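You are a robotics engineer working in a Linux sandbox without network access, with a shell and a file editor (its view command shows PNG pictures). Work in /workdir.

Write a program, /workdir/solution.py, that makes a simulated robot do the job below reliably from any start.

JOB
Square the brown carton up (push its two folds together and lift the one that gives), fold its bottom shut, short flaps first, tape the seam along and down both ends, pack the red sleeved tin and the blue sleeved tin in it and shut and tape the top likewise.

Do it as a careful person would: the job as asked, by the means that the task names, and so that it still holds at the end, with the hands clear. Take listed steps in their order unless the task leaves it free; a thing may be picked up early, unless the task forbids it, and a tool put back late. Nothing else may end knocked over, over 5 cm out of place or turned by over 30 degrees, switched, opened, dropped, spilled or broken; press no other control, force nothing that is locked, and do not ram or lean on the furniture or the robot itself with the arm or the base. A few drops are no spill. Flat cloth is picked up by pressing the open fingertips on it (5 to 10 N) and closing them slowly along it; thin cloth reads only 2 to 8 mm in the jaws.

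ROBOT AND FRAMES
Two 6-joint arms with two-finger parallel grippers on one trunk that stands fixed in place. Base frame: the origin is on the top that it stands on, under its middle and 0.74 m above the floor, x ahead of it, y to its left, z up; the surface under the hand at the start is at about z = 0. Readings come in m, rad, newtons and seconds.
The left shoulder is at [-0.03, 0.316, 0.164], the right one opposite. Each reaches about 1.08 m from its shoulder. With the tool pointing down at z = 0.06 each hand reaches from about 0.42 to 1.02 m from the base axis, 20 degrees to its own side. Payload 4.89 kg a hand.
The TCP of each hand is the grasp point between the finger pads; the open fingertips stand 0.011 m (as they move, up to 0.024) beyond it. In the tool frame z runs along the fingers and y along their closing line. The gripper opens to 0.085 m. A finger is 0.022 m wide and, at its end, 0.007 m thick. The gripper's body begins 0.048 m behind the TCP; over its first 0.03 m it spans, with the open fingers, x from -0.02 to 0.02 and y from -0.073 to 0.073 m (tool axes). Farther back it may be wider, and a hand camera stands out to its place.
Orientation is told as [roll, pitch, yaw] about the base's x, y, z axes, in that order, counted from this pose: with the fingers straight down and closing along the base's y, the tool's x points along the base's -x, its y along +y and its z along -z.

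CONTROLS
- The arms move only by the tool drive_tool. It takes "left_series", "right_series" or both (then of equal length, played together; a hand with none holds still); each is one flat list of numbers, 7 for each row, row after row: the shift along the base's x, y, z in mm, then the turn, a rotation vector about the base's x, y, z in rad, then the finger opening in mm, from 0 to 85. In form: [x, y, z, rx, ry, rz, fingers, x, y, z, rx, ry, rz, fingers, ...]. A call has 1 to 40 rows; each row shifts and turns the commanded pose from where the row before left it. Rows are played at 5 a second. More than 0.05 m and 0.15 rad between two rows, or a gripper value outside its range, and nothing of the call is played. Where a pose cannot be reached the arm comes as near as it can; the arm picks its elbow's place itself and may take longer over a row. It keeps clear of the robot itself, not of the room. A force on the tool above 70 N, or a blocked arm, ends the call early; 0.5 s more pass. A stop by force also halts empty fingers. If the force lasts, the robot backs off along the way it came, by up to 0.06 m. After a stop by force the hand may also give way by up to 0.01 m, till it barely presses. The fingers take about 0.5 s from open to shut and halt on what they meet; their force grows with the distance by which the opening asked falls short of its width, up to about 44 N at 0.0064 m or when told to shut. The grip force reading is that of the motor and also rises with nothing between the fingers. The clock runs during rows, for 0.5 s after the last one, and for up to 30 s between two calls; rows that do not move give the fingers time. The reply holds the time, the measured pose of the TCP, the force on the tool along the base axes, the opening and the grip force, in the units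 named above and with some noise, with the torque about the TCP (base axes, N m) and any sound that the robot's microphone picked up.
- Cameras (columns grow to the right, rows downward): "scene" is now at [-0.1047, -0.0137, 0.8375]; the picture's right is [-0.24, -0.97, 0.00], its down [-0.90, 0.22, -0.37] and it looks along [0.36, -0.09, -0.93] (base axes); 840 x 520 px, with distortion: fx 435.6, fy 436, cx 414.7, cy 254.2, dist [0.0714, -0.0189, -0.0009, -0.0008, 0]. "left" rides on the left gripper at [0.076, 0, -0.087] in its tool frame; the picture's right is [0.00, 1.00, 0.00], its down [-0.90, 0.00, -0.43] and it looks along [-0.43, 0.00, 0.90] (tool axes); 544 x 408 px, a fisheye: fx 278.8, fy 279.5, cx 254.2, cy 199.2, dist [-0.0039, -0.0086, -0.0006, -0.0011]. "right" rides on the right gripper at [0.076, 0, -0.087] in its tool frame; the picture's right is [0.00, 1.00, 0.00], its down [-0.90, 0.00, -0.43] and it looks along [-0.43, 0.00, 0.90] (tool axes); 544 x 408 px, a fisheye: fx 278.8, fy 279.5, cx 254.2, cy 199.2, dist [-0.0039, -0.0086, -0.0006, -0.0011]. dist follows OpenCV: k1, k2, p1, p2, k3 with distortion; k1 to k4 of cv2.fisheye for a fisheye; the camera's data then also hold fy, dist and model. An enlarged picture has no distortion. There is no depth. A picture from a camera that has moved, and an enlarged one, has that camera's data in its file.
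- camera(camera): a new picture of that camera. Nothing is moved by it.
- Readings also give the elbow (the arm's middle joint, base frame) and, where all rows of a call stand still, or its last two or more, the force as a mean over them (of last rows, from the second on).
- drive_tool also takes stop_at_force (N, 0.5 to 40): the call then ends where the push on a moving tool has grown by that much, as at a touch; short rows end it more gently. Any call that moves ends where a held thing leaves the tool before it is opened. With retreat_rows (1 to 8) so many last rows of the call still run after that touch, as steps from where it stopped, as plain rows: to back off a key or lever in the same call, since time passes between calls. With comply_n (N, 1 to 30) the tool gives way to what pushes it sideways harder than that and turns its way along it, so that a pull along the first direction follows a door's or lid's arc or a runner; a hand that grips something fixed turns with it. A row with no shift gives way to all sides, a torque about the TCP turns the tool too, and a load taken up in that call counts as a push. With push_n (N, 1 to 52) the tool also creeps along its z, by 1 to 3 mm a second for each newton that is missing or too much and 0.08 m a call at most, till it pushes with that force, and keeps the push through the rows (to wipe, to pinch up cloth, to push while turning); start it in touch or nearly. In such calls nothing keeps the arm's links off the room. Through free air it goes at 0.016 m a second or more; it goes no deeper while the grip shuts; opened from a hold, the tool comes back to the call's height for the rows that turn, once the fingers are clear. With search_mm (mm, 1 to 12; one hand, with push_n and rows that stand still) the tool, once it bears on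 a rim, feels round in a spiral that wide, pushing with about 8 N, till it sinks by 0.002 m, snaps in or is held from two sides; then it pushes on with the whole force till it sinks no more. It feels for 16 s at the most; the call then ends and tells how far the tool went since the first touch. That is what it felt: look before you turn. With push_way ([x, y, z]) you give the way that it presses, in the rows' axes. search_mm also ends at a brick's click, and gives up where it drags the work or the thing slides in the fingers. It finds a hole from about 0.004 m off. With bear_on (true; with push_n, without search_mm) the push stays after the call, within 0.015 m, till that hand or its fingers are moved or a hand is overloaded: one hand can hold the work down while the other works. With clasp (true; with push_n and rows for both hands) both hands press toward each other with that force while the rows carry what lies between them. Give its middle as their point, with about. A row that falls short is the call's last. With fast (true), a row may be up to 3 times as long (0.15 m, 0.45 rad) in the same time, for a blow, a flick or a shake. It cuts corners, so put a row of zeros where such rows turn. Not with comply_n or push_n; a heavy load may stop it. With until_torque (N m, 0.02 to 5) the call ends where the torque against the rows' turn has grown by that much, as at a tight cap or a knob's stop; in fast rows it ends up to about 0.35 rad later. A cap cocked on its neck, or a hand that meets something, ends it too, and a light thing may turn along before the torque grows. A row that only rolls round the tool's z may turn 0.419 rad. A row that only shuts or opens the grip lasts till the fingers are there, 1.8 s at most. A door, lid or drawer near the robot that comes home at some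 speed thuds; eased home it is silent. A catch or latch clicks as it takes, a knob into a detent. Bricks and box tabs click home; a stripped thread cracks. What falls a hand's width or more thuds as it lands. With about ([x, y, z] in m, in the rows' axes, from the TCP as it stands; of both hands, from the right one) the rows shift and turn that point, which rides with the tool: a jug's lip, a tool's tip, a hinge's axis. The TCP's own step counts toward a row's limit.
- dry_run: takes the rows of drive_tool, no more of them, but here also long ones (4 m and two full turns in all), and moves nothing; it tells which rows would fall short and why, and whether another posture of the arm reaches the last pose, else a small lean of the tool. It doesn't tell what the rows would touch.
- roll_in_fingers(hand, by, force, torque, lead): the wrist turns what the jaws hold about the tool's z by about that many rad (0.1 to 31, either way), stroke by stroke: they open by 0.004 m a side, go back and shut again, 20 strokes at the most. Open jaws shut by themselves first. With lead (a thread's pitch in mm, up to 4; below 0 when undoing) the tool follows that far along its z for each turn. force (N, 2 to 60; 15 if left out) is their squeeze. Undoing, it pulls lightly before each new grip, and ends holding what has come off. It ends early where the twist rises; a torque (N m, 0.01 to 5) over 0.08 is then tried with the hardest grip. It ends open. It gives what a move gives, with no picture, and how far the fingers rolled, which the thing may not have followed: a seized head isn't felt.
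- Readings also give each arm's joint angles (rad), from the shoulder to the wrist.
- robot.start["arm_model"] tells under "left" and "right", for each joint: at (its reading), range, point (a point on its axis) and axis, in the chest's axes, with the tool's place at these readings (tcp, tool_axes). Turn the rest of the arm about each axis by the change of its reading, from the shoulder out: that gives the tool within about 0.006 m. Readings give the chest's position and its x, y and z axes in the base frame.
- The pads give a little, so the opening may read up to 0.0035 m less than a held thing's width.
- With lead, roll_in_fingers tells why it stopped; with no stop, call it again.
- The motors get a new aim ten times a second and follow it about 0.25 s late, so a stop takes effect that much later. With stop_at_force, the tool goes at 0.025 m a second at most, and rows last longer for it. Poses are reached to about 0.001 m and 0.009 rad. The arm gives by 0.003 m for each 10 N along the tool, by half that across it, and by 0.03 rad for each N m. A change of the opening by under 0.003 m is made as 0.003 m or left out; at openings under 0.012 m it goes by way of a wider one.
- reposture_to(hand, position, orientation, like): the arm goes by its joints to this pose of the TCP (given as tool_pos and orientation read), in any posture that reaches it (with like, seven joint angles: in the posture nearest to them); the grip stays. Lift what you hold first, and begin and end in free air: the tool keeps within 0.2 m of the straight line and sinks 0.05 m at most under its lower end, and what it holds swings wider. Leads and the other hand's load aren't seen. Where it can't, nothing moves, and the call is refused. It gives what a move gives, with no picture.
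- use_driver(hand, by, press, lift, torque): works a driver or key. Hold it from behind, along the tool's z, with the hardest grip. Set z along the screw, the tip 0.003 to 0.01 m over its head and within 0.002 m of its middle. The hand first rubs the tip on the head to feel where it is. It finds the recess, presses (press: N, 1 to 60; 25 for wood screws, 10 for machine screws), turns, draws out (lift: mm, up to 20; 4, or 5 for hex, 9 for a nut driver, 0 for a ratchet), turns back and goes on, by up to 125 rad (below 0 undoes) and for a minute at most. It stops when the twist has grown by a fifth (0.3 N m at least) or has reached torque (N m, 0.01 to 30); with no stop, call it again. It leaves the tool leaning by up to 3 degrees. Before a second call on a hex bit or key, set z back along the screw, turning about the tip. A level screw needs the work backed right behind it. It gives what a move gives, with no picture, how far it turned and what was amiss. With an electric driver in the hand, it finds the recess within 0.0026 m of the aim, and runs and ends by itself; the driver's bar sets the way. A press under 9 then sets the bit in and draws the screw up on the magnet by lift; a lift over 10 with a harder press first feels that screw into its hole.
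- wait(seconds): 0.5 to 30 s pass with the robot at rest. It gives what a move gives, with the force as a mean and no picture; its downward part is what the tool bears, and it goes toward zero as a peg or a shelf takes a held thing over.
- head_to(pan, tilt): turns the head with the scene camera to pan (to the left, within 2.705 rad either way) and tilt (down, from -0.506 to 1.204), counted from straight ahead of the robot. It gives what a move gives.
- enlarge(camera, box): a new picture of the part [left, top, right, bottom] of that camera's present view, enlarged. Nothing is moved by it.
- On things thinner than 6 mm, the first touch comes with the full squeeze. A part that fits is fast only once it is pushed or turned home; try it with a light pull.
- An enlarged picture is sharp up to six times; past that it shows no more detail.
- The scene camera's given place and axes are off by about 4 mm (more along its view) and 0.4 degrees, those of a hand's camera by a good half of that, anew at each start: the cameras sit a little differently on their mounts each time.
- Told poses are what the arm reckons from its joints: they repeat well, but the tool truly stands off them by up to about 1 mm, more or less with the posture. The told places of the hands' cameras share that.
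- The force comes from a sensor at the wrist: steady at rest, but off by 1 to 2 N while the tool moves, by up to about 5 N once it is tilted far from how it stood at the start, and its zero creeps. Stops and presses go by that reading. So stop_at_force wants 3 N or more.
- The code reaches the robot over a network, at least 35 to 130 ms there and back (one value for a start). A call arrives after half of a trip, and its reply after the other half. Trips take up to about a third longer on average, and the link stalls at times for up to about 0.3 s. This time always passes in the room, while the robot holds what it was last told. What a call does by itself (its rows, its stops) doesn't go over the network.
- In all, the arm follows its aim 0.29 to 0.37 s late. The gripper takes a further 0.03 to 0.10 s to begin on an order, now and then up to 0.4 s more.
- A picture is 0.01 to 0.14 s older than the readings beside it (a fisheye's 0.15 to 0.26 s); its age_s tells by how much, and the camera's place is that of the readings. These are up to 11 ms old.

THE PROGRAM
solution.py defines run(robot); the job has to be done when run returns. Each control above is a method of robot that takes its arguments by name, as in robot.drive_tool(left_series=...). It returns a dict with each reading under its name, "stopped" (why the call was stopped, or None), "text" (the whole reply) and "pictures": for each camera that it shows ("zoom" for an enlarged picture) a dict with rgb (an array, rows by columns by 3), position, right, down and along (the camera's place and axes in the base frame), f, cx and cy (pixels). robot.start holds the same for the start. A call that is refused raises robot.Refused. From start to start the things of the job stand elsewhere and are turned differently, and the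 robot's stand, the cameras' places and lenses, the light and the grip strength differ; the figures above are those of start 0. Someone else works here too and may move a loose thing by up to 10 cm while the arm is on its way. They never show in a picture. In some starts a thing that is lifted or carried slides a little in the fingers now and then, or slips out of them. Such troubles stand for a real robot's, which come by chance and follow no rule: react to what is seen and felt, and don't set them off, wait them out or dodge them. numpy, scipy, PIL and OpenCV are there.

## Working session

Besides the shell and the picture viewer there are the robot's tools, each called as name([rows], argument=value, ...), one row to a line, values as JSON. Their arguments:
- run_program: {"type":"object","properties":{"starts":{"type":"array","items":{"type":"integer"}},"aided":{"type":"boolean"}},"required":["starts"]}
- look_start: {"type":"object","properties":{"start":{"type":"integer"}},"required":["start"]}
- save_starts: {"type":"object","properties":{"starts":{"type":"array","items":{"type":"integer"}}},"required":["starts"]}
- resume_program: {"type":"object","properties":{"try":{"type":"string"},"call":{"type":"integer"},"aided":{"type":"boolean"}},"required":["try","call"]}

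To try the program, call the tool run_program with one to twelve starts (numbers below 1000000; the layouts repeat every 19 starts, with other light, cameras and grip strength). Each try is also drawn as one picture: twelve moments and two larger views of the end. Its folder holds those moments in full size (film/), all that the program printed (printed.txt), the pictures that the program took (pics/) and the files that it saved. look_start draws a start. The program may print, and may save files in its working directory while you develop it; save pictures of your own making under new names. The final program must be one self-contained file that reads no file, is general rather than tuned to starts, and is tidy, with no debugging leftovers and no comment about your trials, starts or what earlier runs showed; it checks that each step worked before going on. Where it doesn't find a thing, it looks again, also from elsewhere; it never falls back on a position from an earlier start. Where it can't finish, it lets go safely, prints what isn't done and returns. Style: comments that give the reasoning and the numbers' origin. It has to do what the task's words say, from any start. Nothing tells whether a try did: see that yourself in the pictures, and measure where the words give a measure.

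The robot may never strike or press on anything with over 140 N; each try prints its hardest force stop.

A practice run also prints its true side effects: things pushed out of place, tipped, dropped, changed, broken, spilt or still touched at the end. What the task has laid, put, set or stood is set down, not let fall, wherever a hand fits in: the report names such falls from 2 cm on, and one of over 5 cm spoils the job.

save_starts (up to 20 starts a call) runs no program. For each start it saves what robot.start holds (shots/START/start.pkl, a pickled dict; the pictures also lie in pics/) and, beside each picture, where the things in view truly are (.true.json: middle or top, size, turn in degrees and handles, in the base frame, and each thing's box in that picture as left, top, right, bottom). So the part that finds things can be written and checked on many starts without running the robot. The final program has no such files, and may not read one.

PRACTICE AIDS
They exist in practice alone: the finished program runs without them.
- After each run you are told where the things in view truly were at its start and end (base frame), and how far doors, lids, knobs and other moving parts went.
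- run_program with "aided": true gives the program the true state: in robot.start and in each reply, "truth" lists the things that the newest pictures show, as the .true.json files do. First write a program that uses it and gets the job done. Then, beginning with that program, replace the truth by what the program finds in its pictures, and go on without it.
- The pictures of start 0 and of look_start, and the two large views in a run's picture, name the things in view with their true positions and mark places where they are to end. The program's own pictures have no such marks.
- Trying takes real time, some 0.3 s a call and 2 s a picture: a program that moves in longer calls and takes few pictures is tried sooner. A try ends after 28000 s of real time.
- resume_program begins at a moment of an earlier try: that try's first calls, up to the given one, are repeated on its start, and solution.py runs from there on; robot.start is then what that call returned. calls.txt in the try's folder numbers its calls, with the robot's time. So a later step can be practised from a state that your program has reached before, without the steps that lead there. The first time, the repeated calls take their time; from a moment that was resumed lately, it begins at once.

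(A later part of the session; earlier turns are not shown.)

View /workdir/v/a.png

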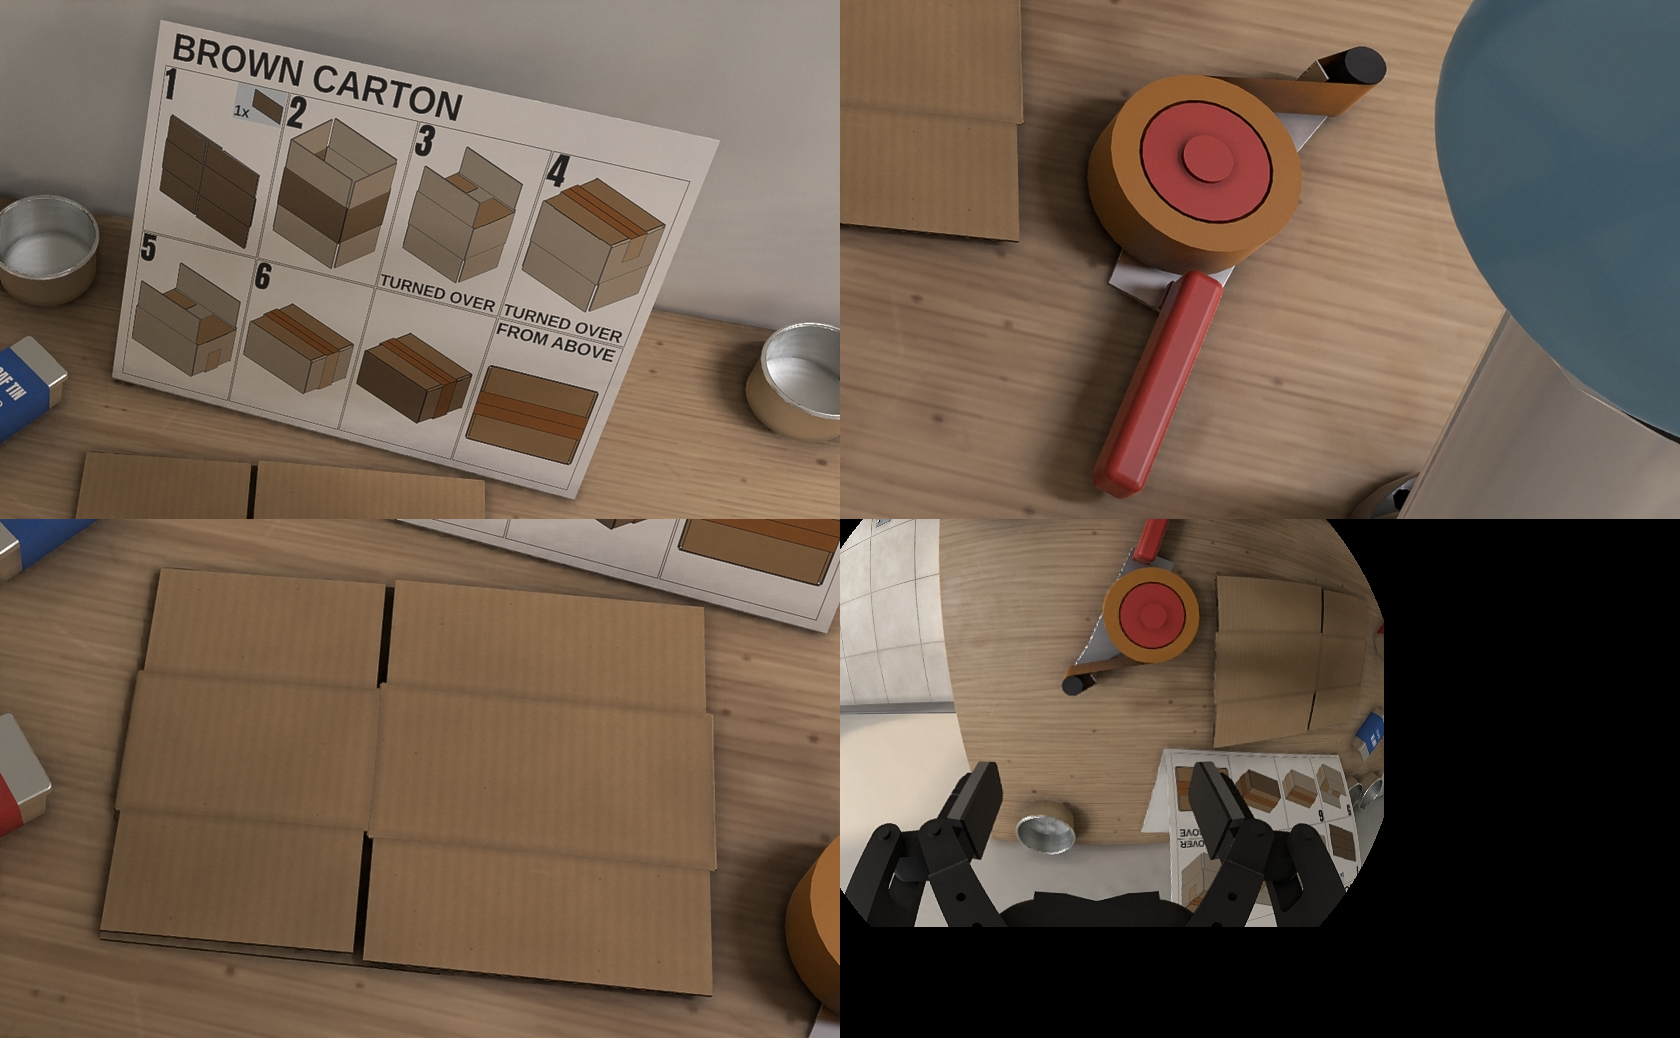

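View /workdir/runs/002_start1/film.png

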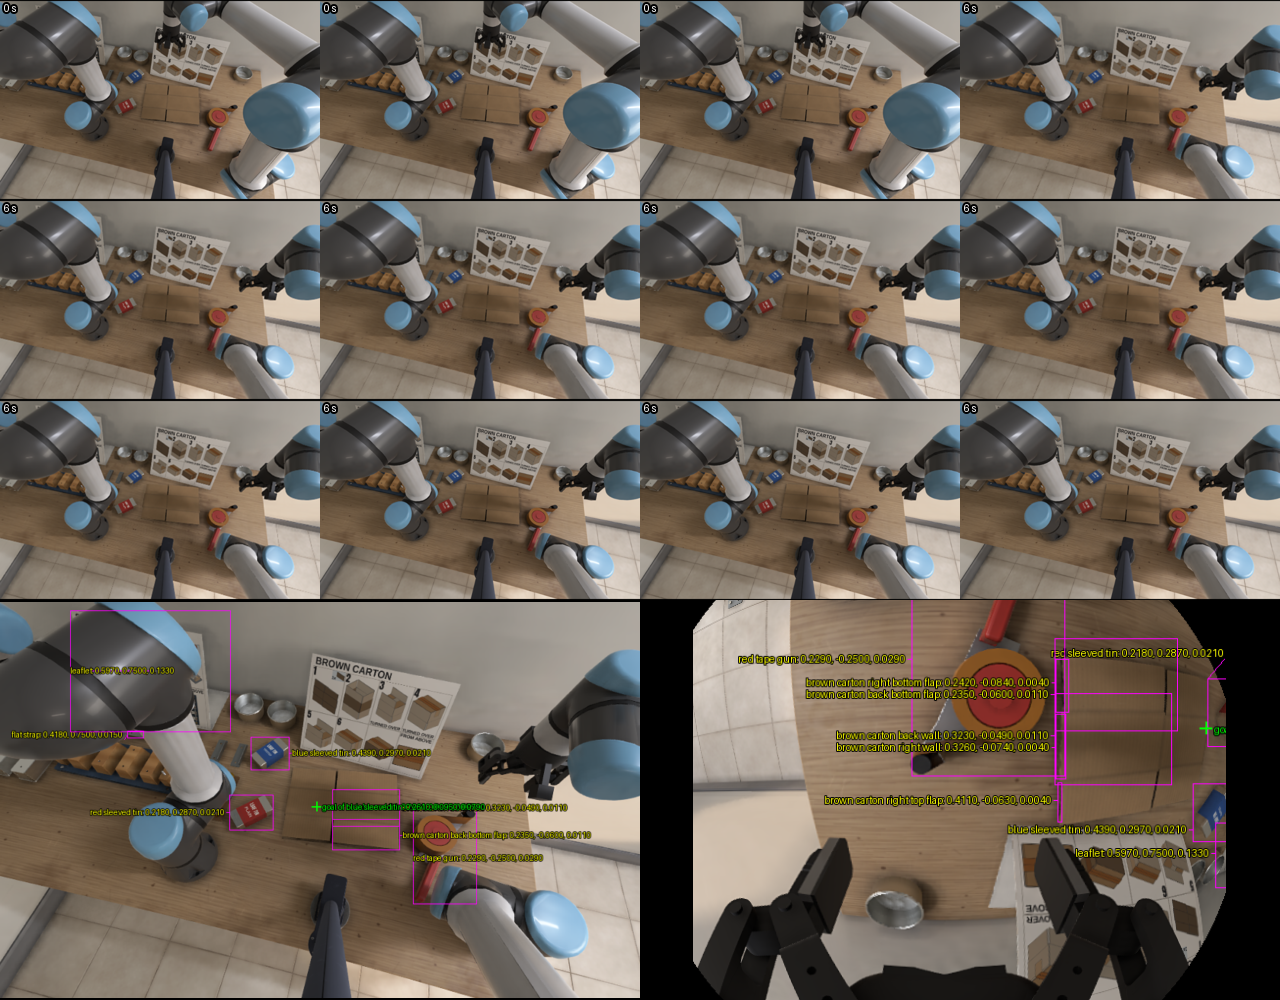

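```bash
mkdir -p /workdir/dev && cd /workdir && cat > dev/xlib.py <<'E'
import numpy as np, cv2, time
from scipy.spatial.transform import Rotation as Rot
np.set_printoptions(precision=4,suppress=True,linewidth=200)
R0=np.diag([-1.,1.,-1.]); Z=np.array([0,0,1.]); X=np.array([1.,0,0]); Y=np.array([0,1.,0])
rad=np.radians
def unit(v): v=np.asarray(v,float); return v/np.linalg.norm(v)
def rot(axis,a): return Rot.from_rotvec(unit(axis)*a).as_matrix()
def T(p,R=np.eye(3)):
    M=np.eye(4); M[:3,:3]=R; M[:3,3]=p; return M
def inv(M): return T(-M[:3,:3].T@M[:3,3],M[:3,:3].T)
def ap(M,p): return np.asarray(p,float)@M[:3,:3].T+M[:3,3]
def frame(z,x):
    z=unit(z); x=unit(np.asarray(x,float)-z*(np.asarray(x,float)@z)); return np.column_stack([x,np.cross(z,x),z])
def down(yaw): return rot(Z,yaw)@R0
def lerp(A,B,s):
    w=Rot.from_matrix(B[:3,:3]@A[:3,:3].T).as_rotvec()
    return T(A[:3,3]+(B[:3,3]-A[:3,3])*s,Rot.from_rotvec(w*s).as_matrix()@A[:3,:3])
def gap(A,B): return np.linalg.norm(A[:3,3]-B[:3,3]),Rot.from_matrix(B[:3,:3]@A[:3,:3].T).magnitude()
class Bot:
    def __init__(s,robot):
        s.robot=robot; s.r=robot.start; s.truth={}
        if 'left_tool_pos' not in s.r: s.r=robot.wait(seconds=0.5)
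        s.note(s.r)
        s.cmd={h:s.pose(h) for h in('left','right')}
        s.grip={h:min(85,s.r[h+'_grip_width']*1000) for h in s.cmd}
        for h in s.cmd:
            if s.r[h+'_grip_force']>10 or s.grip[h]<2: s.grip[h]=0
    def note(s,r):
        if 'left_tool_pos' in r: s.r=r
        for t in r.get('truth',[]): s.truth[t['name']]=t
        return r
    def pose(s,h): return T(s.r[h+'_tool_pos'],Rot.from_euler('xyz',s.r[h+'_orientation']).as_matrix()@R0)
    def F(s,h): return np.array(s.r[h+'_wrist_force'])
    def rep(s,tag='',hs=('left','right')):
        o=tag+' t=%.0f'%s.r['time']
        for h in hs:
            o+=' |%s p%s F%s M%s w%.1f'%(h[0],np.round(np.array(s.r[h+'_tool_pos'])*1000).astype(int).tolist(),s.r[h+'_wrist_force'],s.r[h+'_wrist_torque'],s.r[h+'_grip_width']*1000)
        if s.r['stopped']: o+=' STOP '+str(s.r['stopped'])
        ex=[k for k in s.r if not k.startswith(('left_','right_','chest','head','time','text','stopped','pictures','truth')) and 'joints allow' not in k]
        for k in ex: o+=' {%s: %s}'%(k,s.r[k])
        print(o.replace(', ',','))
    def play(s,paths,grips=None,**kw):
        n=max(len(p) for p in paths.values()); grips=grips or {}
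        s.grip.update(grips)
        for a in range(0,n,40):
            ser={}
            for h,p in paths.items():
                rows=[]
                for i in range(a,min(n,a+40)):
                    B=p[min(i,len(p)-1)];A=s.cmd[h]
                    rows+=list((B[:3,3]-A[:3,3])*1000)+list(Rot.from_matrix(B[:3,:3]@A[:3,:3].T).as_rotvec())+[s.grip[h]]
                    s.cmd[h]=B
                ser[h+'_series']=[float(x) for x in rows]
            r=s.note(s.robot.drive_tool(**ser,**kw))
            if r['stopped']:
                for h in paths: s.cmd[h]=s.pose(h)
                return r
        return r
    def go(s,left=None,right=None,step=0.04,turn=0.13,gl=None,gr=None,n=1,**kw):
        g={h:v for h,v in(('left',left),('right',right)) if v is not None}
        gr_={h:v for h,v in(('left',gl),('right',gr)) if v is not None}
        for h in gr_: g.setdefault(h,s.cmd[h])
        g={h:(v if isinstance(v,list) else [v]) for h,v in g.items()}
        m=max(len(v) for v in g.values()); paths={h:[] for h in g}; cur=dict(s.cmd)
        for k in range(m):
            tg={h:v[min(k,len(v)-1)] for h,v in g.items()}
            N=n
            for h in g:
                d,a=gap(cur[h],tg[h]); N=max(N,int(np.ceil(d/step-1e-6)),int(np.ceil(a/turn-1e-6)))
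            for h in g:
                paths[h]+=[lerp(cur[h],tg[h],(i+1)/N) for i in range(N)]; cur[h]=tg[h]
        return s.play(paths,gr_,**kw)
    def by(s,h,d): return T(d)@s.cmd[h]
    def wait(s,t=0.5): return s.note(s.robot.wait(seconds=t))
    def cam(s,c='scene'): return s.note(s.robot.camera(camera=c))['pictures'][c]
    def zoom(s,p,half=0.2,c='scene'):
        P=getattr(s,'sc',None)
        if P is None or c!='scene': P=s.cam(c)
        if c=='scene': s.sc=P
        u=project(P,p); d=np.linalg.norm(np.asarray(p)-P['position']); k=P['f']*half/d
        H,W=P['rgb'].shape[:2]
        box=[max(0,u[0]-k*1.3),max(0,u[1]-k),min(W,u[0]+k*1.3),min(H,u[1]+k)]
        return s.note(s.robot.enlarge(camera=c,box=[int(b) for b in box]))['pictures']['zoom']
    def head(s,pan,tilt): s.sc=None; return s.note(s.robot.head_to(pan=pan,tilt=tilt))
    def carton(s,tag=''):
        print(tag,' '.join('%s=%s'%(k.replace('brown carton ','').replace(' flap','').replace(' ','_'),t['now']) for k,t in s.truth.items() if 'now' in t),{k:v for k,v in s.truth.get('brown carton',{}).items() if k in('centre','yaw','tilt','size')})
        for k in [k for k in s.truth if 'carton' in k]: del s.truth[k]
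def project(P,p):
    q=(np.asarray(p,float)-P['position'])@np.column_stack([P['right'],P['down'],P['along']])
    x,y,z=q[...,0],q[...,1],q[...,2]; m=P.get('model'); k=P.get('dist')
    if m=='fisheye':
        r=np.hypot(x,y)+1e-12; t=np.arctan2(r,z); td=t*(1+k[0]*t**2+k[1]*t**4+k[2]*t**6+k[3]*t**8); x,y=x/r*td,y/r*td
    else:
        x,y=x/z,y/z
        if m=='radial':
            r2=x*x+y*y; f=1+k[0]*r2+k[1]*r2**2+k[4]*r2**3
            x,y=x*f+2*k[2]*x*y+k[3]*(r2+2*x*x),y*f+k[2]*(r2+2*y*y)+2*k[3]*x*y
    return np.stack([P['f']*x+P['cx'],P.get('fy',P['f'])*y+P['cy']],-1)
def ray(P,uv):
    uv=np.asarray(uv,float); x=(uv[...,0]-P['cx'])/P['f']; y=(uv[...,1]-P['cy'])/P.get('fy',P['f']); m=P.get('model');k=P.get('dist')
    if m=='fisheye':
        td=np.hypot(x,y)+1e-12;t=td.copy()
        for _ in range(8): t=td/(1+k[0]*t**2+k[1]*t**4+k[2]*t**6+k[3]*t**8)
        d=np.stack([x/td*np.sin(t),y/td*np.sin(t),np.cos(t)],-1)
    else:
        if m=='radial':
            x0,y0=x,y
            for _ in range(8):
                r2=x*x+y*y; f=1+k[0]*r2+k[1]*r2**2+k[4]*r2**3
                x,y=(x0-2*k[2]*x*y-k[3]*(r2+2*x*x))/f,(y0-k[2]*(r2+2*y*y)-2*k[3]*x*y)/f
        d=np.stack([x,y,np.ones_like(x)],-1); d=d/np.linalg.norm(d,axis=-1,keepdims=True)
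    return d@np.array([P['right'],P['down'],P['along']])
def onplane(P,uv,z):
    d=ray(P,uv); return np.asarray(P['position'])+d*((z-P['position'][2])/d[...,2:3])
def loadpic(f):
    import json
    P=json.load(open(f.replace('.png','.json')))
    P={k:(np.array(v) if isinstance(v,list) else v) for k,v in P.items()}; P['rgb']=cv2.imread(f)[...,::-1].copy(); return P
E
cat > dev/mk.sh <<'E'
#!/bin/bash
# usage: mk.sh < experiment body ; builds solution.py from xlib + body
( cat /workdir/dev/xlib.py; cat ) > /workdir/solution.py
python3 -m py_compile /workdir/solution.py
E
chmod +x dev/mk.sh
cat > dev/mont.py <<'E'
import sys,glob,cv2,numpy as np
# mont.py RUN cols width [numbers...]  -> v/a.png
run=sorted(glob.glob('/workdir/runs/%s*'%sys.argv[1]))[-1] if sys.argv[1]!='last' else sorted(glob.glob('/workdir/runs/*'))[-1]
cols=int(sys.argv[2]);W=int(sys.argv[3])
fs=[f for f in sorted(glob.glob(run+'/pics/*.png')) if not f.split('/')[-1].startswith('000')]
sel=sys.argv[4:]
if sel:
    if sel[0].isalpha(): fs=[f for f in fs if sel[0] in f.split('/')[-1]]; sel=sel[1:]
    if sel and ':' in sel[0]: fs=eval('fs[%s]'%sel[0])
    elif sel: fs=[f for f in fs if int(f.split('/')[-1].split('_')[0]) in map(int,sel)]
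ims=[]
for f in fs:
    im=cv2.imread(f); im=cv2.resize(im,(W,int(im.shape[0]*W/im.shape[1])),interpolation=cv2.INTER_AREA)
    cv2.putText(im,f.split('/')[-1][:-4],(4,16),0,0.5,(0,255,255),1); ims.append(im)
rows=[]
for i in range(0,len(ims),cols):
    r=ims[i:i+cols];H=max(x.shape[0] for x in r)
    r=[cv2.copyMakeBorder(x,0,H-x.shape[0],0,0,0) for x in r]+[np.zeros((H,W,3),np.uint8)]*(cols-len(r))
    rows.append(np.hstack(r))
cv2.imwrite('/workdir/v/a.png',np.vstack(rows)); print(run,len(ims))
E
dev/mk.sh <<'E'
def run(robot):
    b=Bot(robot); c=b.truth['brown carton']; a=rad(c['yaw'])
    u=np.array([np.cos(a),np.sin(a),0]); t=np.cross(Z,u); o=np.array(c['centre']); o[2]=0
    b.head(0.0,1.15)
    # fingers shut; pads' side faces... closing line along t so both fingertips bear on the fold
    Rl=frame(-Z,-u); Rr=frame(-Z,u)
    b.go(left=T(o-u*0.125+Z*0.2,Rl),right=T(o+u*0.275+Z*0.2,Rr),gl=50,gr=50); b.rep('above')
    b.go(left=T(o-u*0.125+Z*0.04,Rl),right=T(o+u*0.275+Z*0.04,Rr)); b.rep('low')
    b.go(left=b.by('left',-Z*0.04),stop_at_force=3); b.rep('ltouch',['left'])
    b.wait(); b.rep('w',['left'])
    b.go(left=b.by('left',Z*0.002)); b.rep('up2',['left'])
    b.go(right=b.by('right',-Z*0.04),stop_at_force=3); b.rep('rtouch',['right'])
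    b.go(right=b.by('right',Z*0.002)); b.rep('up2',['right'])
    b.go(left=b.by('left',u*0.014),step=0.01)
    b.go(right=b.by('right',-u*0.03),stop_at_force=5); b.rep('push')
    b.zoom(o+u*0.07,0.2); b.carton()
    P=b.cmd['right'].copy(); 
    for k,ang in enumerate([8,15,30,50,70,90]):
        th=rad(ang); p=T(-u*(0.15*(np.cos(rad(2))-np.cos(th))+0.002)+Z*0.15*(np.sin(th)-np.sin(rad(2))))@P
        b.go(right=p,step=0.008); b.rep('a%d'%ang)
        if k in(1,3,5): b.zoom(o+u*0.07,0.2); b.carton()
E
```

```text
(no output)
```

run_program(starts=[10], aided=true)

```text
start 10: the program ran to its end; ended at 25 s after 21 calls; force stops 0; side effects: none; picture: runs/003_start10/film.png
truly, at the start (base frame, m): brown carton middle [0.331, 0.018, 0.002], turned -94.0 degrees; red sleeved tin middle [0.183, 0.247, 0.021], turned 105.0 degrees; brown carton inside top [0.286, 0.021, 0.079], turned -94.0 degrees; blue sleeved tin middle [0.397, 0.302, 0.021], turned -60.0 degrees; leaflet middle [0.584, -0.051, 0.133], turned -88.0 degrees; brown carton left top flap middle [0.417, 0.038, 0.008], turned to 0.0 degrees (shut 90.0, open 0.0); brown carton front top flap middle [0.419, 0.012, 0.002], turned to 0.0 degrees (shut 90.0, open 0.0); tack pin middle [0.324, 0.495, 0.025], turned -90.0 degrees; brown carton back top flap middle [0.41, -0.137, 0.011], turned to 0.0 degrees (shut 90.0, open 0.0); brown carton left wall middle [0.332, 0.043, 0.008], turned to 2.0 degrees (shut 90.0, open 0.0); tack pin middle [0.324, 0.45, 0.025], turned -90.0 degrees; end handle middle [0.425, 0.482, 0.009], turned -90.0 degrees; tack pin middle [0.281, 0.495, 0.025], turned -90.0 degrees; tack pin middle [0.281, 0.45, 0.025], turned -90.0 degrees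; end handle middle [0.425, 0.407, 0.009], turned -90.0 degrees; brown carton back wall middle [0.321, -0.132, 0.011], turned to 178.0 degrees (shut 90.0, open 0.0)
truly, at the end (base frame, m): brown carton middle [0.331, 0.018, 0.002], turned -94.0 degrees; red sleeved tin middle [0.183, 0.247, 0.021], turned 105.0 degrees; brown carton inside top [0.286, 0.021, 0.079], turned -94.0 degrees; blue sleeved tin middle [0.397, 0.302, 0.021], turned -60.0 degrees; brown carton left wall middle [0.332, 0.043, 0.008], turned to 2.0 degrees (shut 90.0, open 0.0); brown carton left top flap middle [0.417, 0.038, 0.008], turned to 0.0 degrees (shut 90.0, open 0.0); brown carton left bottom flap middle [0.248, 0.049, 0.008], turned to 0.0 degrees (shut 90.0, open 0.0); brown carton front top flap middle [0.419, 0.012, 0.002], turned to 0.0 degrees (shut 90.0, open 0.0); brown carton front bottom flap middle [0.242, 0.024, 0.002], turned to 0.0 degrees (shut 90.0, open 0.0); brown carton back wall middle [0.321, -0.132, 0.011], turned to 178.0 degrees (shut 90.0, open 0.0); brown carton back top flap middle [0.41, -0.137, 0.011], turned to 0.0 degrees (shut 90.0, open 0.0); brown carton back bottom flap middle [0.232, -0.126, 0.011], turned to 0.0 degrees (shut 90.0, open 0.0); thumb nut middle [0.324, 0.395, 0.018], turned -90.0 degrees; thumb nut middle [0.281, 0.395, 0.018], turned -90.0 degrees; red tape gun middle [0.28, -0.33, 0.029], turned -6.0 degrees; leaflet middle [0.584, -0.051, 0.133], turned -88.0 degrees
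truly, parts that move: brown carton left top flap turns from 90 (shut) to 0 (open) degrees: 0 at the start, 0 to 0 on the way, 0 at the end; brown carton front top flap turns from 90 (shut) to 0 (open) degrees: 0 at the start, 0 to 0 on the way, 0 at the end; brown carton back top flap turns from 90 (shut) to 0 (open) degrees: 0 at the start, 0 to 0 on the way, 0 at the end; brown carton left wall turns from 90 (shut) to 0 (open) degrees: 2 at the start, 2 to 2 on the way, 2 at the end; brown carton back wall turns from 90 (shut) to 0 (open) degrees: 178 at the start, 178 to 178 on the way, 178 at the end; brown carton left bottom flap turns from 90 (shut) to 0 (open) degrees: 0 at the start, 0 to 0 on the way, 0 at the end; brown carton back bottom flap turns from 90 (shut) to 0 (open) degrees: 0 at the start, 0 to 0 on the way, 0 at the end; brown carton front bottom flap turns from 90 (shut) to 0 (open) degrees: 0 at the start, 0 to 0 on the way, 0 at the end
.1,1.1] M[-0.05,0.05,-0.01] w50.4 STOP stopped in row 1 (left hand): the force on the tool changed by as much as was asked; the commanded pose now lies on the row's line,as far along as the tool got
w t=9 |l p[340,143,21] F[0.4,0.0,0.9] M[-0.04,0.02,-0.01] w50.4
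up2 t=10 |l p[340,143,23] F[0.1,0.2,0.0] M[-0.04,0.03,-0.01] w50.4
rtouch t=11 |r p[314,-256,42] F[1.9,0.4,4.7] M[-0.01,0.06,0.03] w53.9 STOP stopped in row 1 (right hand): the force on the tool changed by as much as was asked; the commanded pose now lies on the row's line,as far along as the tool got
up2 t=12 |r p[313,-256,44] F[1.1,1.0,4.6] M[-0.07,0.0,0.02] w53.6
push t=14 |l p[339,129,22] F[0.1,0.2,0.4] M[-0.02,0.03,-0.02] w50.4 |r p[313,-254,45] F[1.5,3.1,4.1] M[-0.15,0.0,0.02] w53.6 STOP stopped in row 1 (right hand): the force on the tool changed by as much as was asked; the commanded pose now lies on the row's line,as far along as the tool got
 left_top=0.0 front_top=0.0 back_top=0.0 left_wall=2.0 back_wall=178.0 left_bottom=0.0 back_bottom=0.0 front_bottom=0.0 {'centre': [0.331, 0.018, 0.002], 'size': [0.2, 0.101, 0.004], 'yaw': -94.0, 'tilt': 0}
a8 t=15 |l p[339,129,22] F[0.1,0.2,0.3] M[-0.02,0.03,-0.01] w50.4 |r p[312,-251,58] F[0.1,0.5,-0.1] M[-0.06,0.01,0.0] w50.0
a15 t=17 |l p[339,129,22] F[0.1,0.1,0.3] M[-0.01,0.03,-0.01] w50.4 |r p[314,-248,76] F[0.6,0.1,0.1] M[0.0,0.08,-0.01] w48.6
 left_wall=2.0 left_top=0.0 left_bottom=0.0 back_wall=178.0 front_top=0.0 front_bottom=0.0 back_bottom=0.0 back_top=0.0 {'centre': [0.331, 0.018, 0.002], 'size': [0.2, 0.101, 0.004], 'yaw': -94.0, 'tilt': 0}
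a30 t=18 |l p[339,129,22] F[0.2,0.1,0.4] M[-0.01,0.04,-0.01] w50.4 |r p[314,-233,113] F[0.4,0.2,0.0] M[-0.03,0.05,0.01] w48.6
a50 t=20 |l p[339,129,22] F[0.0,0.3,0.0] M[-0.03,0.01,-0.01] w50.4 |r p[316,-199,152] F[0.3,0.0,0.1] M[0.0,0.04,0.0] w48.6
 left_wall=2.0 left_top=0.0 left_bottom=0.0 front_top=0.0 back_wall=178.0 front_bottom=0.0 back_top=0.0 back_bottom=0.0 {'centre': [0.331, 0.018, 0.002], 'size': [0.2, 0.101, 0.004], 'yaw': -94.0, 'tilt': 0}
a70 t=23 |l p[339,129,22] F[0.2,0.1,0.2] M[0.0,0.05,-0.02] w50.4 |r p[320,-154,178] F[0.2,0.2,0.0] M[-0.02,0.01,0.0] w48.6
a90 t=25 |l p[339,129,22] F[0.0,0.4,0.2] M[-0.05,0.02,-0.01] w50.4 |r p[323,-103,188] F[0.1,0.0,0.3] M[0.01,-0.01,0.0] w48.6
 left_wall=2.0 left_top=0.0 left_bottom=0.0 front_top=0.0 front_bottom=0.0 back_wall=178.0 back_top=0.0 back_bottom=0.0 {'centre': [0.331, 0.018, 0.002], 'size': [0.2, 0.101, 0.004], 'yaw': -94.0, 'tilt': 0}
```

```bash
cd /workdir; python3 dev/mont.py last 2 640 zoom
```

```text
/workdir/runs/003_start10 4
```

View /workdir/v/a.png

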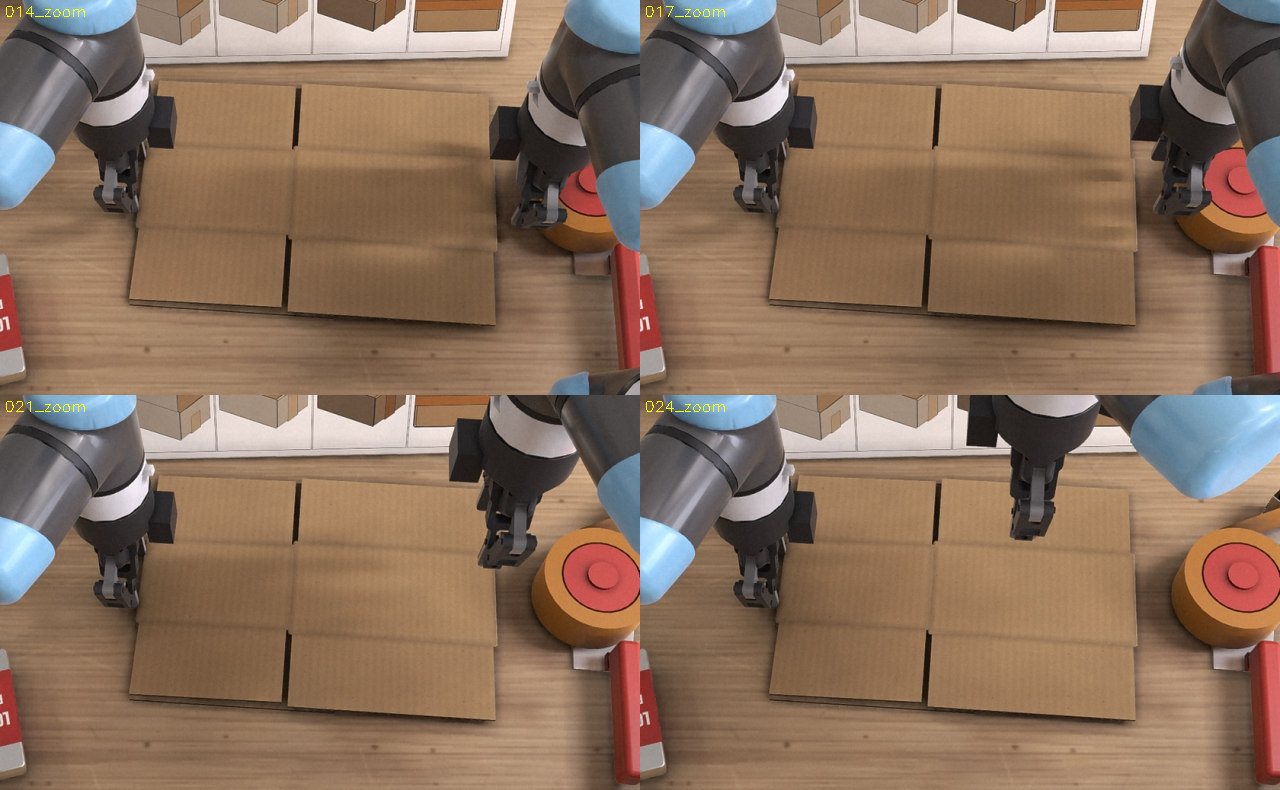

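```bash
cd /workdir; dev/mk.sh <<'E'
def run(robot):
    b=Bot(robot); c=b.truth['brown carton']; a=rad(c['yaw'])
    u=np.array([np.cos(a),np.sin(a),0]); t=np.cross(Z,u); o=np.array(c['centre']); o[2]=0
    b.head(0.0,1.15)
    C=T(o,np.column_stack([u,t,Z])); u=-Y;t=X;o=np.array([0.29,0.07,0]); D=T(o,np.column_stack([u,t,Z]))
    G=T([0.06,0,0.05],frame(-Z,-Y))
    b.go(left=[T(Z*0.15)@C@G,C@G],right=T([0.33,-0.3,0.25],frame(-Z,u)),gl=85,gr=50)
    b.go(left=b.by('left',-Z*0.04),stop_at_force=5); b.rep('ltouch',['left'])
    b.go(left=b.by('left',-Z*0.002)); b.rep('more',['left'])
    b.go(left=D@inv(C)@b.cmd['left'],step=0.01); b.rep('drag',['left'])
    b.go(left=b.by('left',Z*0.05));
    b.zoom(o+u*0.07,0.2); b.carton()
    Rl=frame(-Z,-u); Rr=frame(-Z,u)
    b.go(left=[T(o-u*0.125+Z*0.07,Rl),T(o-u*0.125+Z*0.0235,Rl)],right=[T(o+u*0.275+Z*0.1,Rr),T(o+u*0.275+Z*0.0235,Rr)],gl=50,gr=50)
    b.go(left=b.by('left',u*0.012),step=0.01)
    b.go(right=b.by('right',-u*0.03),stop_at_force=8); b.rep('push')
    b.zoom(o+u*0.07,0.2); b.carton()
    P=b.cmd['right'].copy(); 
    for k,ang in enumerate([5,10,20,30,45]):
        th=rad(ang); p=T(-u*(0.15*(np.cos(rad(2))-np.cos(th))+0.002)+Z*0.15*(np.sin(th)-np.sin(rad(2))))@P
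        b.go(right=p,step=0.008); b.rep('a%d'%ang)
        if k in(1,4): b.zoom(o+u*0.07,0.2); b.carton()
E
```

```text
(no output)
```

run_program(starts=[10], aided=true)

```text
start 10: the program ran to its end; ended at 25 s after 19 calls; force stops 0; side effects: order carton right is still touched; order carton left is still touched; order carton left bottom is still touched; picture: runs/004_start10/film.png
truly, at the start (base frame, m): brown carton middle [0.331, 0.018, 0.002], turned -94.0 degrees; red sleeved tin middle [0.183, 0.247, 0.021], turned 105.0 degrees; brown carton inside top [0.286, 0.021, 0.079], turned -94.0 degrees; blue sleeved tin middle [0.397, 0.302, 0.021], turned -60.0 degrees; leaflet middle [0.584, -0.051, 0.133], turned -88.0 degrees; brown carton left top flap middle [0.417, 0.038, 0.008], turned to 0.0 degrees (shut 90.0, open 0.0); brown carton front top flap middle [0.419, 0.012, 0.002], turned to 0.0 degrees (shut 90.0, open 0.0); tack pin middle [0.324, 0.495, 0.025], turned -90.0 degrees; brown carton back top flap middle [0.41, -0.137, 0.011], turned to 0.0 degrees (shut 90.0, open 0.0); brown carton left wall middle [0.332, 0.043, 0.008], turned to 2.0 degrees (shut 90.0, open 0.0); tack pin middle [0.324, 0.45, 0.025], turned -90.0 degrees; end handle middle [0.425, 0.482, 0.009], turned -90.0 degrees; tack pin middle [0.281, 0.495, 0.025], turned -90.0 degrees; tack pin middle [0.281, 0.45, 0.025], turned -90.0 degrees; end handle middle [0.425, 0.407, 0.009], turned -90.0 degrees; brown carton back wall middle [0.321, -0.132, 0.011], turned to 178.0 degrees (shut 90.0, open 0.0)
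truly, at the end (base frame, m): brown carton middle [0.303, 0.088, 0.032], turned -96.0 degrees; red sleeved tin middle [0.183, 0.247, 0.021], turned 105.0 degrees; brown carton inside top [0.26, 0.115, 0.105], turned -96.0 degrees; blue sleeved tin middle [0.397, 0.302, 0.021], turned -60.0 degrees; brown carton left wall middle [0.306, 0.114, 0.031], turned to 2.0 degrees (shut 90.0, open 0.0); brown carton right wall middle [0.287, -0.078, 0.087], turned to 2.0 degrees (shut 90.0, open 0.0); brown carton left bottom flap middle [0.221, 0.122, 0.03], turned to 0.2 degrees (shut 90.0, open 0.0); brown carton right top flap middle [0.371, -0.085, 0.088], turned to 0.1 degrees (shut 90.0, open 0.0); brown carton back wall middle [0.289, -0.052, 0.086], turned to 178.0 degrees (shut 90.0, open 0.0); brown carton front bottom flap middle [0.215, 0.096, 0.031], turned to 0.0 degrees (shut 90.0, open 0.0); brown carton right bottom flap middle [0.202, -0.069, 0.087], turned to -0.0 degrees (shut 90.0, open 0.0); brown carton left top flap middle [0.39, 0.106, 0.031], turned to 0.0 degrees (shut 90.0, open 0.0); brown carton back top flap middle [0.378, -0.06, 0.087], turned to 0.0 degrees (shut 90.0, open 0.0); brown carton back bottom flap middle [0.201, -0.043, 0.085], turned to 0.0 degrees (shut 90.0, open 0.0); brown carton front top flap middle [0.392, 0.08, 0.033], turned to 0.0 degrees (shut 90.0, open 0.0); red tape gun middle [0.293, -0.316, 0.029], turned -11.0 degrees
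truly, parts that move: brown carton left top flap turns from 90 (shut) to 0 (open) degrees: 0 at the start, 0 to 0 on the way, 0 at the end; brown carton front top flap turns from 90 (shut) to 0 (open) degrees: 0 at the start, 0 to 0 on the way, 0 at the end; brown carton back top flap turns from 90 (shut) to 0 (open) degrees: 0 at the start, 0 to 0 on the way, 0 at the end; brown carton left wall turns from 90 (shut) to 0 (open) degrees: 2 at the start, 2 to 2 on the way, 2 at the end; brown carton back wall turns from 90 (shut) to 0 (open) degrees: 178 at the start, 178 to 178 on the way, 178 at the end; brown carton front bottom flap turns from 90 (shut) to 0 (open) degrees: 0 at the start, 0 to 0.1 on the way, 0 at the end; brown carton left bottom flap turns from 90 (shut) to 0 (open) degrees: 0 at the start, 0 to 0.3 on the way, 0.2 at the end; brown carton back bottom flap turns from 90 (shut) to 0 (open) degrees: 0 at the start, 0 to 0 on the way, 0 at the end
ltouch t=8 |l p[326,-42,23] F[-0.1,-0.1,0.8] M[-0.06,-0.01,-0.02] w85.1 STOP stopped in row 1 (left hand): the force on the tool changed by as much as was asked; the commanded pose now lies on the row's line,as far along as the tool got
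more t=9 |l p[326,-42,23] F[-0.6,0.1,4.2] M[-0.21,0.04,-0.02] w85.8
drag t=11 |l p[289,10,22] F[1.4,-2.0,5.2] M[-0.26,0.05,0.05] w85.1
 left_top=0.0 front_top=0.0 back_top=0.0 left_wall=2.0 back_wall=178.0 front_bottom=0.1 left_bottom=0.0 back_bottom=0.0 {'centre': [0.307, 0.06, 0.002], 'size': [0.2, 0.101, 0.004], 'yaw': -98.0, 'tilt': 0}
push t=18 |l p[289,185,23] F[-0.3,1.0,0.3] M[-0.07,-0.02,-0.02] w50.4 |r p[291,-194,24] F[0.1,-0.5,0.4] M[-0.07,0.0,-0.02] w50.0 STOP stopped in row 1 (right hand): the force on the tool changed by as much as was asked; the commanded pose now lies on the row's line,as far along as the tool got
 left_wall=2.0 left_bottom=0.3 back_wall=178.0 back_top=0.0 front_bottom=0.1 back_bottom=0.0 left_top=0.0 front_top=0.0 {'centre': [0.305, 0.071, 0.002], 'size': [0.2, 0.101, 0.004], 'yaw': -97.0, 'tilt': 0}
a5 t=19 |l p[288,186,23] F[-0.7,3.7,0.3] M[0.06,0.01,-0.13] w50.4 |r p[290,-192,31] F[0.8,-3.6,0.0] M[-0.11,0.02,-0.13] w50.4
a10 t=20 |l p[288,186,23] F[-0.8,4.8,0.8] M[0.05,0.04,-0.16] w50.4 |r p[291,-191,45] F[1.1,-5.0,-0.3] M[-0.11,0.02,-0.17] w50.4
 left_wall=2.0 left_bottom=0.3 back_wall=178.0 front_bottom=0.1 back_top=0.0 left_top=0.0 back_bottom=0.0 front_top=0.0 {'centre': [0.305, 0.072, 0.008], 'size': [0.2, 0.101, 0.004], 'yaw': -97.0, 'tilt': 3}
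a20 t=22 |l p[288,188,23] F[-1.5,11.3,2.0] M[0.15,0.1,-0.36] w50.8 |r p[291,-186,70] F[2.6,-12.5,1.8] M[-0.25,-0.01,-0.4] w50.4
a30 t=24 |l p[287,191,23] F[-3.4,21.5,3.4] M[0.3,0.1,-0.7] w50.8 |r p[292,-178,95] F[5.0,-24.8,4.2] M[-0.44,-0.15,-0.78] w51.1
a45 t=25 |l p[286,195,22] F[-6.8,41.6,5.9] M[0.56,0.24,-1.26] w51.4 |r p[294,-160,129] F[9.6,-47.6,14.3] M[-0.82,-0.56,-1.58] w52.8
 left_wall=2.0 left_bottom=0.2 back_wall=178.0 front_bottom=0.0 back_top=0.0 left_top=0.0 back_bottom=0.0 front_top=0.0 right_wall=2.0 right_bottom=-0.0 {'centre': [0.303, 0.088, 0.032], 'size': [0.2, 0.101, 0.004], 'yaw': -96.0, 'tilt': 18}
```

```bash
cd /workdir; python3 dev/mont.py last 2 560 zoom
```

```text
/workdir/runs/004_start10 4
```

View /workdir/v/a.png

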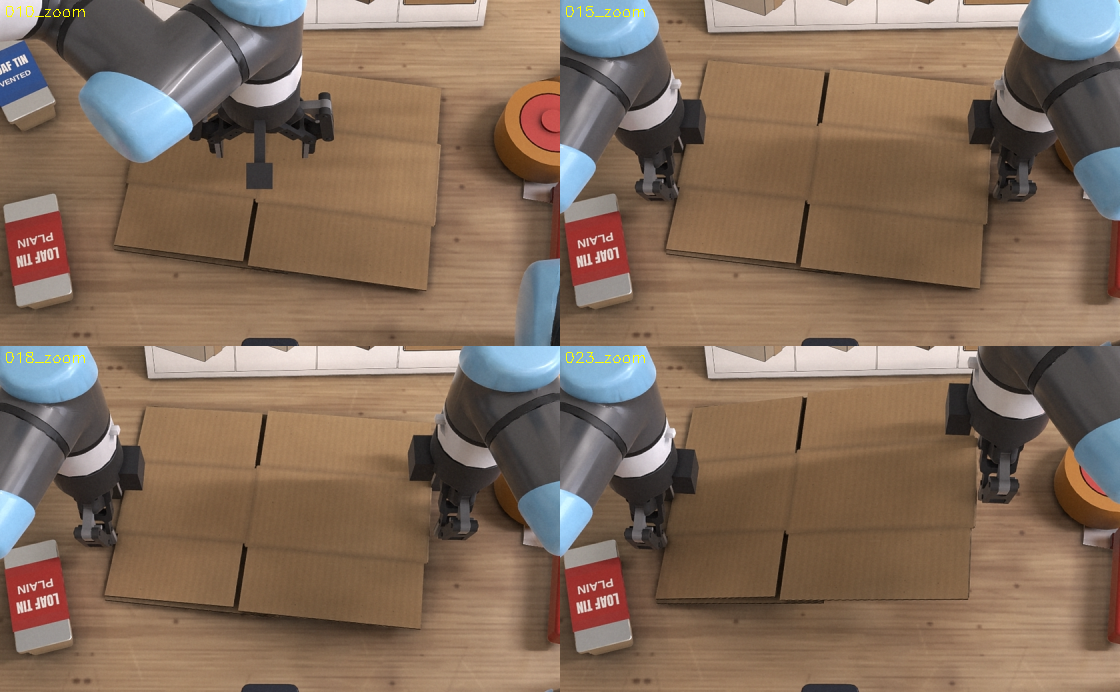

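```bash
cd /workdir; head -12 runs/004_start10/calls.txt | tr '\n' ';'; cat >> dev/xlib.py <<'E'
def cframe(b):
    c=b.truth['brown carton']; a=rad(c['yaw'])
    u=np.array([np.cos(a),np.sin(a),0]); o=np.array(c['centre']); o[2]=0
    return o,u,np.cross(Z,u)
E
dev/mk.sh <<'E'
def run(robot):
    b=Bot(robot); o=np.array([0.307,0.06,0]);a=rad(-98);u=np.array([np.cos(a),np.sin(a),0]); t=np.cross(Z,u)
    Rl=frame(-Z,-u); Rr=frame(-Z,u)
    b.go(left=[T(o-u*0.12+Z*0.07,Rl),T(o-u*0.12+Z*0.0225,Rl)],right=[T(o+u*0.27+Z*0.1,Rr),T(o+u*0.27+Z*0.0225,Rr)],gl=50,gr=50)
    b.go(left=b.by('left',u*0.009),step=0.01)
    b.go(right=b.by('right',-u*0.03),stop_at_force=8); b.rep('push')
    for k in range(7):
        b.go(left=b.by('left',u*0.002),right=b.by('right',-u*0.002),n=2); b.rep('k%d'%k)
        if k in(3,6): b.zoom(o+u*0.07,0.2); b.carton()
        if b.r['stopped']: break
E
```

```text
1 1.5 s head_to;2 6.0 s drive_tool;3 8.1 s drive_tool;4 8.9 s drive_tool;5 10.9 s drive_tool;6 12.0 s drive_tool;7 12.1 s camera;8 12.1 s enlarge;9 15.8 s drive_tool;10 16.8 s drive_tool;11 18.3 s drive_tool;12 18.4 s enlarge;
```

resume_program(try="004_start10", call=7, aided=true)

```text
start 10: the program ran to its end; ended at 26 s after 13 calls; force stops 0; side effects: order carton is still touched; order carton right is still touched; order carton back is still touched; order carton left is still touched; picture: runs/005_start10/film.png
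truly, at the start (base frame, m): brown carton middle [0.331, 0.018, 0.002], turned -94.0 degrees; red sleeved tin middle [0.183, 0.247, 0.021], turned 105.0 degrees; brown carton inside top [0.286, 0.021, 0.079], turned -94.0 degrees; blue sleeved tin middle [0.397, 0.302, 0.021], turned -60.0 degrees; leaflet middle [0.584, -0.051, 0.133], turned -88.0 degrees; brown carton left top flap middle [0.417, 0.038, 0.008], turned to 0.0 degrees (shut 90.0, open 0.0); brown carton front top flap middle [0.419, 0.012, 0.002], turned to 0.0 degrees (shut 90.0, open 0.0); tack pin middle [0.324, 0.495, 0.025], turned -90.0 degrees; brown carton back top flap middle [0.41, -0.137, 0.011], turned to 0.0 degrees (shut 90.0, open 0.0); brown carton left wall middle [0.332, 0.043, 0.008], turned to 2.0 degrees (shut 90.0, open 0.0); tack pin middle [0.324, 0.45, 0.025], turned -90.0 degrees; end handle middle [0.425, 0.482, 0.009], turned -90.0 degrees; tack pin middle [0.281, 0.495, 0.025], turned -90.0 degrees; tack pin middle [0.281, 0.45, 0.025], turned -90.0 degrees; end handle middle [0.425, 0.407, 0.009], turned -90.0 degrees; brown carton back wall middle [0.321, -0.132, 0.011], turned to 178.0 degrees (shut 90.0, open 0.0)
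truly, at the end (base frame, m): brown carton middle [0.308, 0.061, 0.002], turned -98.0 degrees; red sleeved tin middle [0.183, 0.247, 0.021], turned 105.0 degrees; brown carton inside top [0.264, 0.068, 0.079], turned -98.0 degrees; blue sleeved tin middle [0.397, 0.302, 0.021], turned -60.0 degrees; brown carton left wall middle [0.311, 0.086, 0.008], turned to 2.0 degrees (shut 90.0, open 0.0); brown carton right wall middle [0.283, -0.112, 0.004], turned to 2.0 degrees (shut 90.0, open 0.0); brown carton back wall middle [0.286, -0.087, 0.011], turned to 178.0 degrees (shut 90.0, open 0.0); brown carton left top flap middle [0.395, 0.074, 0.008], turned to 0.0 degrees (shut 90.0, open 0.0); brown carton right bottom flap middle [0.199, -0.1, 0.004], turned to -0.0 degrees (shut 90.0, open 0.0); brown carton left bottom flap middle [0.227, 0.098, 0.008], turned to 0.0 degrees (shut 90.0, open 0.0); brown carton right top flap middle [0.367, -0.124, 0.004], turned to -0.0 degrees (shut 90.0, open 0.0); red tape gun middle [0.293, -0.316, 0.029], turned -11.0 degrees; brown carton back bottom flap middle [0.198, -0.074, 0.011], turned to 0.0 degrees (shut 90.0, open 0.0); brown carton front top flap middle [0.396, 0.049, 0.002], turned to 0.1 degrees (shut 90.0, open 0.0); brown carton back top flap middle [0.374, -0.1, 0.011], turned to 0.0 degrees (shut 90.0, open 0.0); brown carton front bottom flap middle [0.22, 0.074, 0.002], turned to 0.1 degrees (shut 90.0, open 0.0)
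truly, parts that move: brown carton left top flap turns from 90 (shut) to 0 (open) degrees: 0 at the start, 0 to 0 on the way, 0 at the end; brown carton front top flap turns from 90 (shut) to 0 (open) degrees: 0 at the start, 0 to 0.1 on the way, 0.1 at the end; brown carton back top flap turns from 90 (shut) to 0 (open) degrees: 0 at the start, 0 to 0 on the way, 0 at the end; brown carton left wall turns from 90 (shut) to 0 (open) degrees: 2 at the start, 2 to 2 on the way, 2 at the end; brown carton back wall turns from 90 (shut) to 0 (open) degrees: 178 at the start, 178 to 178 on the way, 178 at the end; brown carton front bottom flap turns from 90 (shut) to 0 (open) degrees: 0 at the start, 0 to 0.1 on the way, 0.1 at the end; brown carton left bottom flap turns from 90 (shut) to 0 (open) degrees: 0 at the start, 0 to 0 on the way, 0 at the end; brown carton back bottom flap turns from 90 (shut) to 0 (open) degrees: 0 at the start, 0 to 0 on the way, 0 at the end
push t=18 |l p[323,171,22] F[0.2,2.4,0.4] M[0.02,0.02,-0.01] w50.4 |r p[271,-197,22] F[0.3,-1.4,0.9] M[-0.05,0.05,-0.01] w50.0 STOP stopped in row 1 (right hand): the force on the tool changed by as much as was asked; the commanded pose now lies on the row's line,as far along as the tool got
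k0 t=19 |l p[323,171,22] F[0.9,8.3,0.6] M[0.1,0.02,-0.06] w50.4 |r p[270,-197,22] F[-1.0,-7.0,1.3] M[-0.22,0.0,0.0] w50.0
k1 t=20 |l p[323,171,22] F[2.9,14.9,1.2] M[0.24,0.06,-0.11] w50.4 |r p[270,-197,22] F[-1.0,-13.6,1.7] M[-0.31,0.02,-0.02] w50.0
k2 t=22 |l p[323,170,22] F[2.5,22.8,3.1] M[0.35,-0.02,-0.17] w50.4 |r p[270,-196,22] F[-2.3,-21.8,4.6] M[-0.38,0.02,-0.05] w50.0
k3 t=22 |l p[324,170,23] F[3.2,29.6,2.8] M[0.5,-0.09,-0.25] w50.4 |r p[269,-196,22] F[-3.7,-29.5,4.4] M[-0.5,0.08,-0.13] w50.0
 left_wall=2.0 back_wall=178.0 front_bottom=0.1 left_bottom=0.0 front_top=0.0 left_top=0.0 back_bottom=0.0 back_top=0.0 {'centre': [0.308, 0.061, 0.002], 'size': [0.2, 0.101, 0.004], 'yaw': -98.0, 'tilt': 0}
k4 t=24 |l p[323,170,22] F[5.0,34.1,3.7] M[0.59,0.0,-0.25] w50.4 |r p[269,-196,22] F[-3.5,-37.1,6.4] M[-0.54,0.03,-0.08] w50.0
k5 t=25 |l p[324,170,22] F[5.8,41.2,4.4] M[0.66,-0.06,-0.31] w50.4 |r p[269,-196,22] F[-3.7,-40.9,7.2] M[-0.6,0.04,-0.1] w50.0
k6 t=26 |l p[324,170,22] F[5.8,48.0,5.5] M[0.81,-0.06,-0.28] w50.4 |r p[269,-196,22] F[-6.9,-48.1,9.1] M[-0.67,-0.01,-0.08] w50.0
 left_wall=2.0 back_wall=178.0 left_top=0.0 left_bottom=0.0 back_bottom=0.0 front_top=0.1 back_top=0.0 front_bottom=0.1 {'centre': [0.308, 0.061, 0.002], 'size': [0.2, 0.101, 0.004], 'yaw': -98.0, 'tilt': 0}
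```

```bash
cd /workdir; cat >> dev/xlib.py <<'E'
def at(p,R,q): return T(np.asarray(p)-R@np.asarray(q,float),R)
def lean(d,a): return -Z*np.cos(a)+np.asarray(d)*np.sin(a)
E
dev/mk.sh <<'E'
def run(robot):
    b=Bot(robot); o=np.array([0.307,0.06,0]);a=rad(-98);u=np.array([np.cos(a),np.sin(a),0]); t=np.cross(Z,u)
    Rl=frame(lean(u,rad(9)),-u); Rr=frame(lean(-u,rad(15)),u); q=[-0.011,0,0.0212]
    b.go(left=[at(o-u*0.108+Z*0.05,Rl,q),at(o-u*0.108+Z*0.01,Rl,q)],right=[at(o+u*0.258+Z*0.1,Rr,q),at(o+u*0.258+Z*0.012,Rr,q)],gl=50,gr=50)
    for h in('left','right'):
        b.go(**{h:b.by(h,-Z*0.015)},step=0.002,stop_at_force=3); b.rep('touch',[h]); print(ap(b.pose(h),[0.011,0,0.0212]),b.r[h+'_tool_pos'])
    zl=ap(b.pose('left'),[0.011,0,0.0212])[2];zr=ap(b.pose('right'),[0.011,0,0.0212])[2]
    b.go(left=at(o-u*0.1+Z*(0.004+zl),Rl,q),right=at(o+u*0.25+Z*(0.0092+zr),Rr,q),step=0.004); b.rep('at')
    for k in range(9):
        b.go(left=b.by('left',u*0.002),right=b.by('right',-u*0.002),n=2); b.rep('k%d'%k)
        if k in(8,): b.zoom(o+u*0.07,0.2); b.carton()
        if b.r['stopped']: break
E
```

```text
(no output)
```

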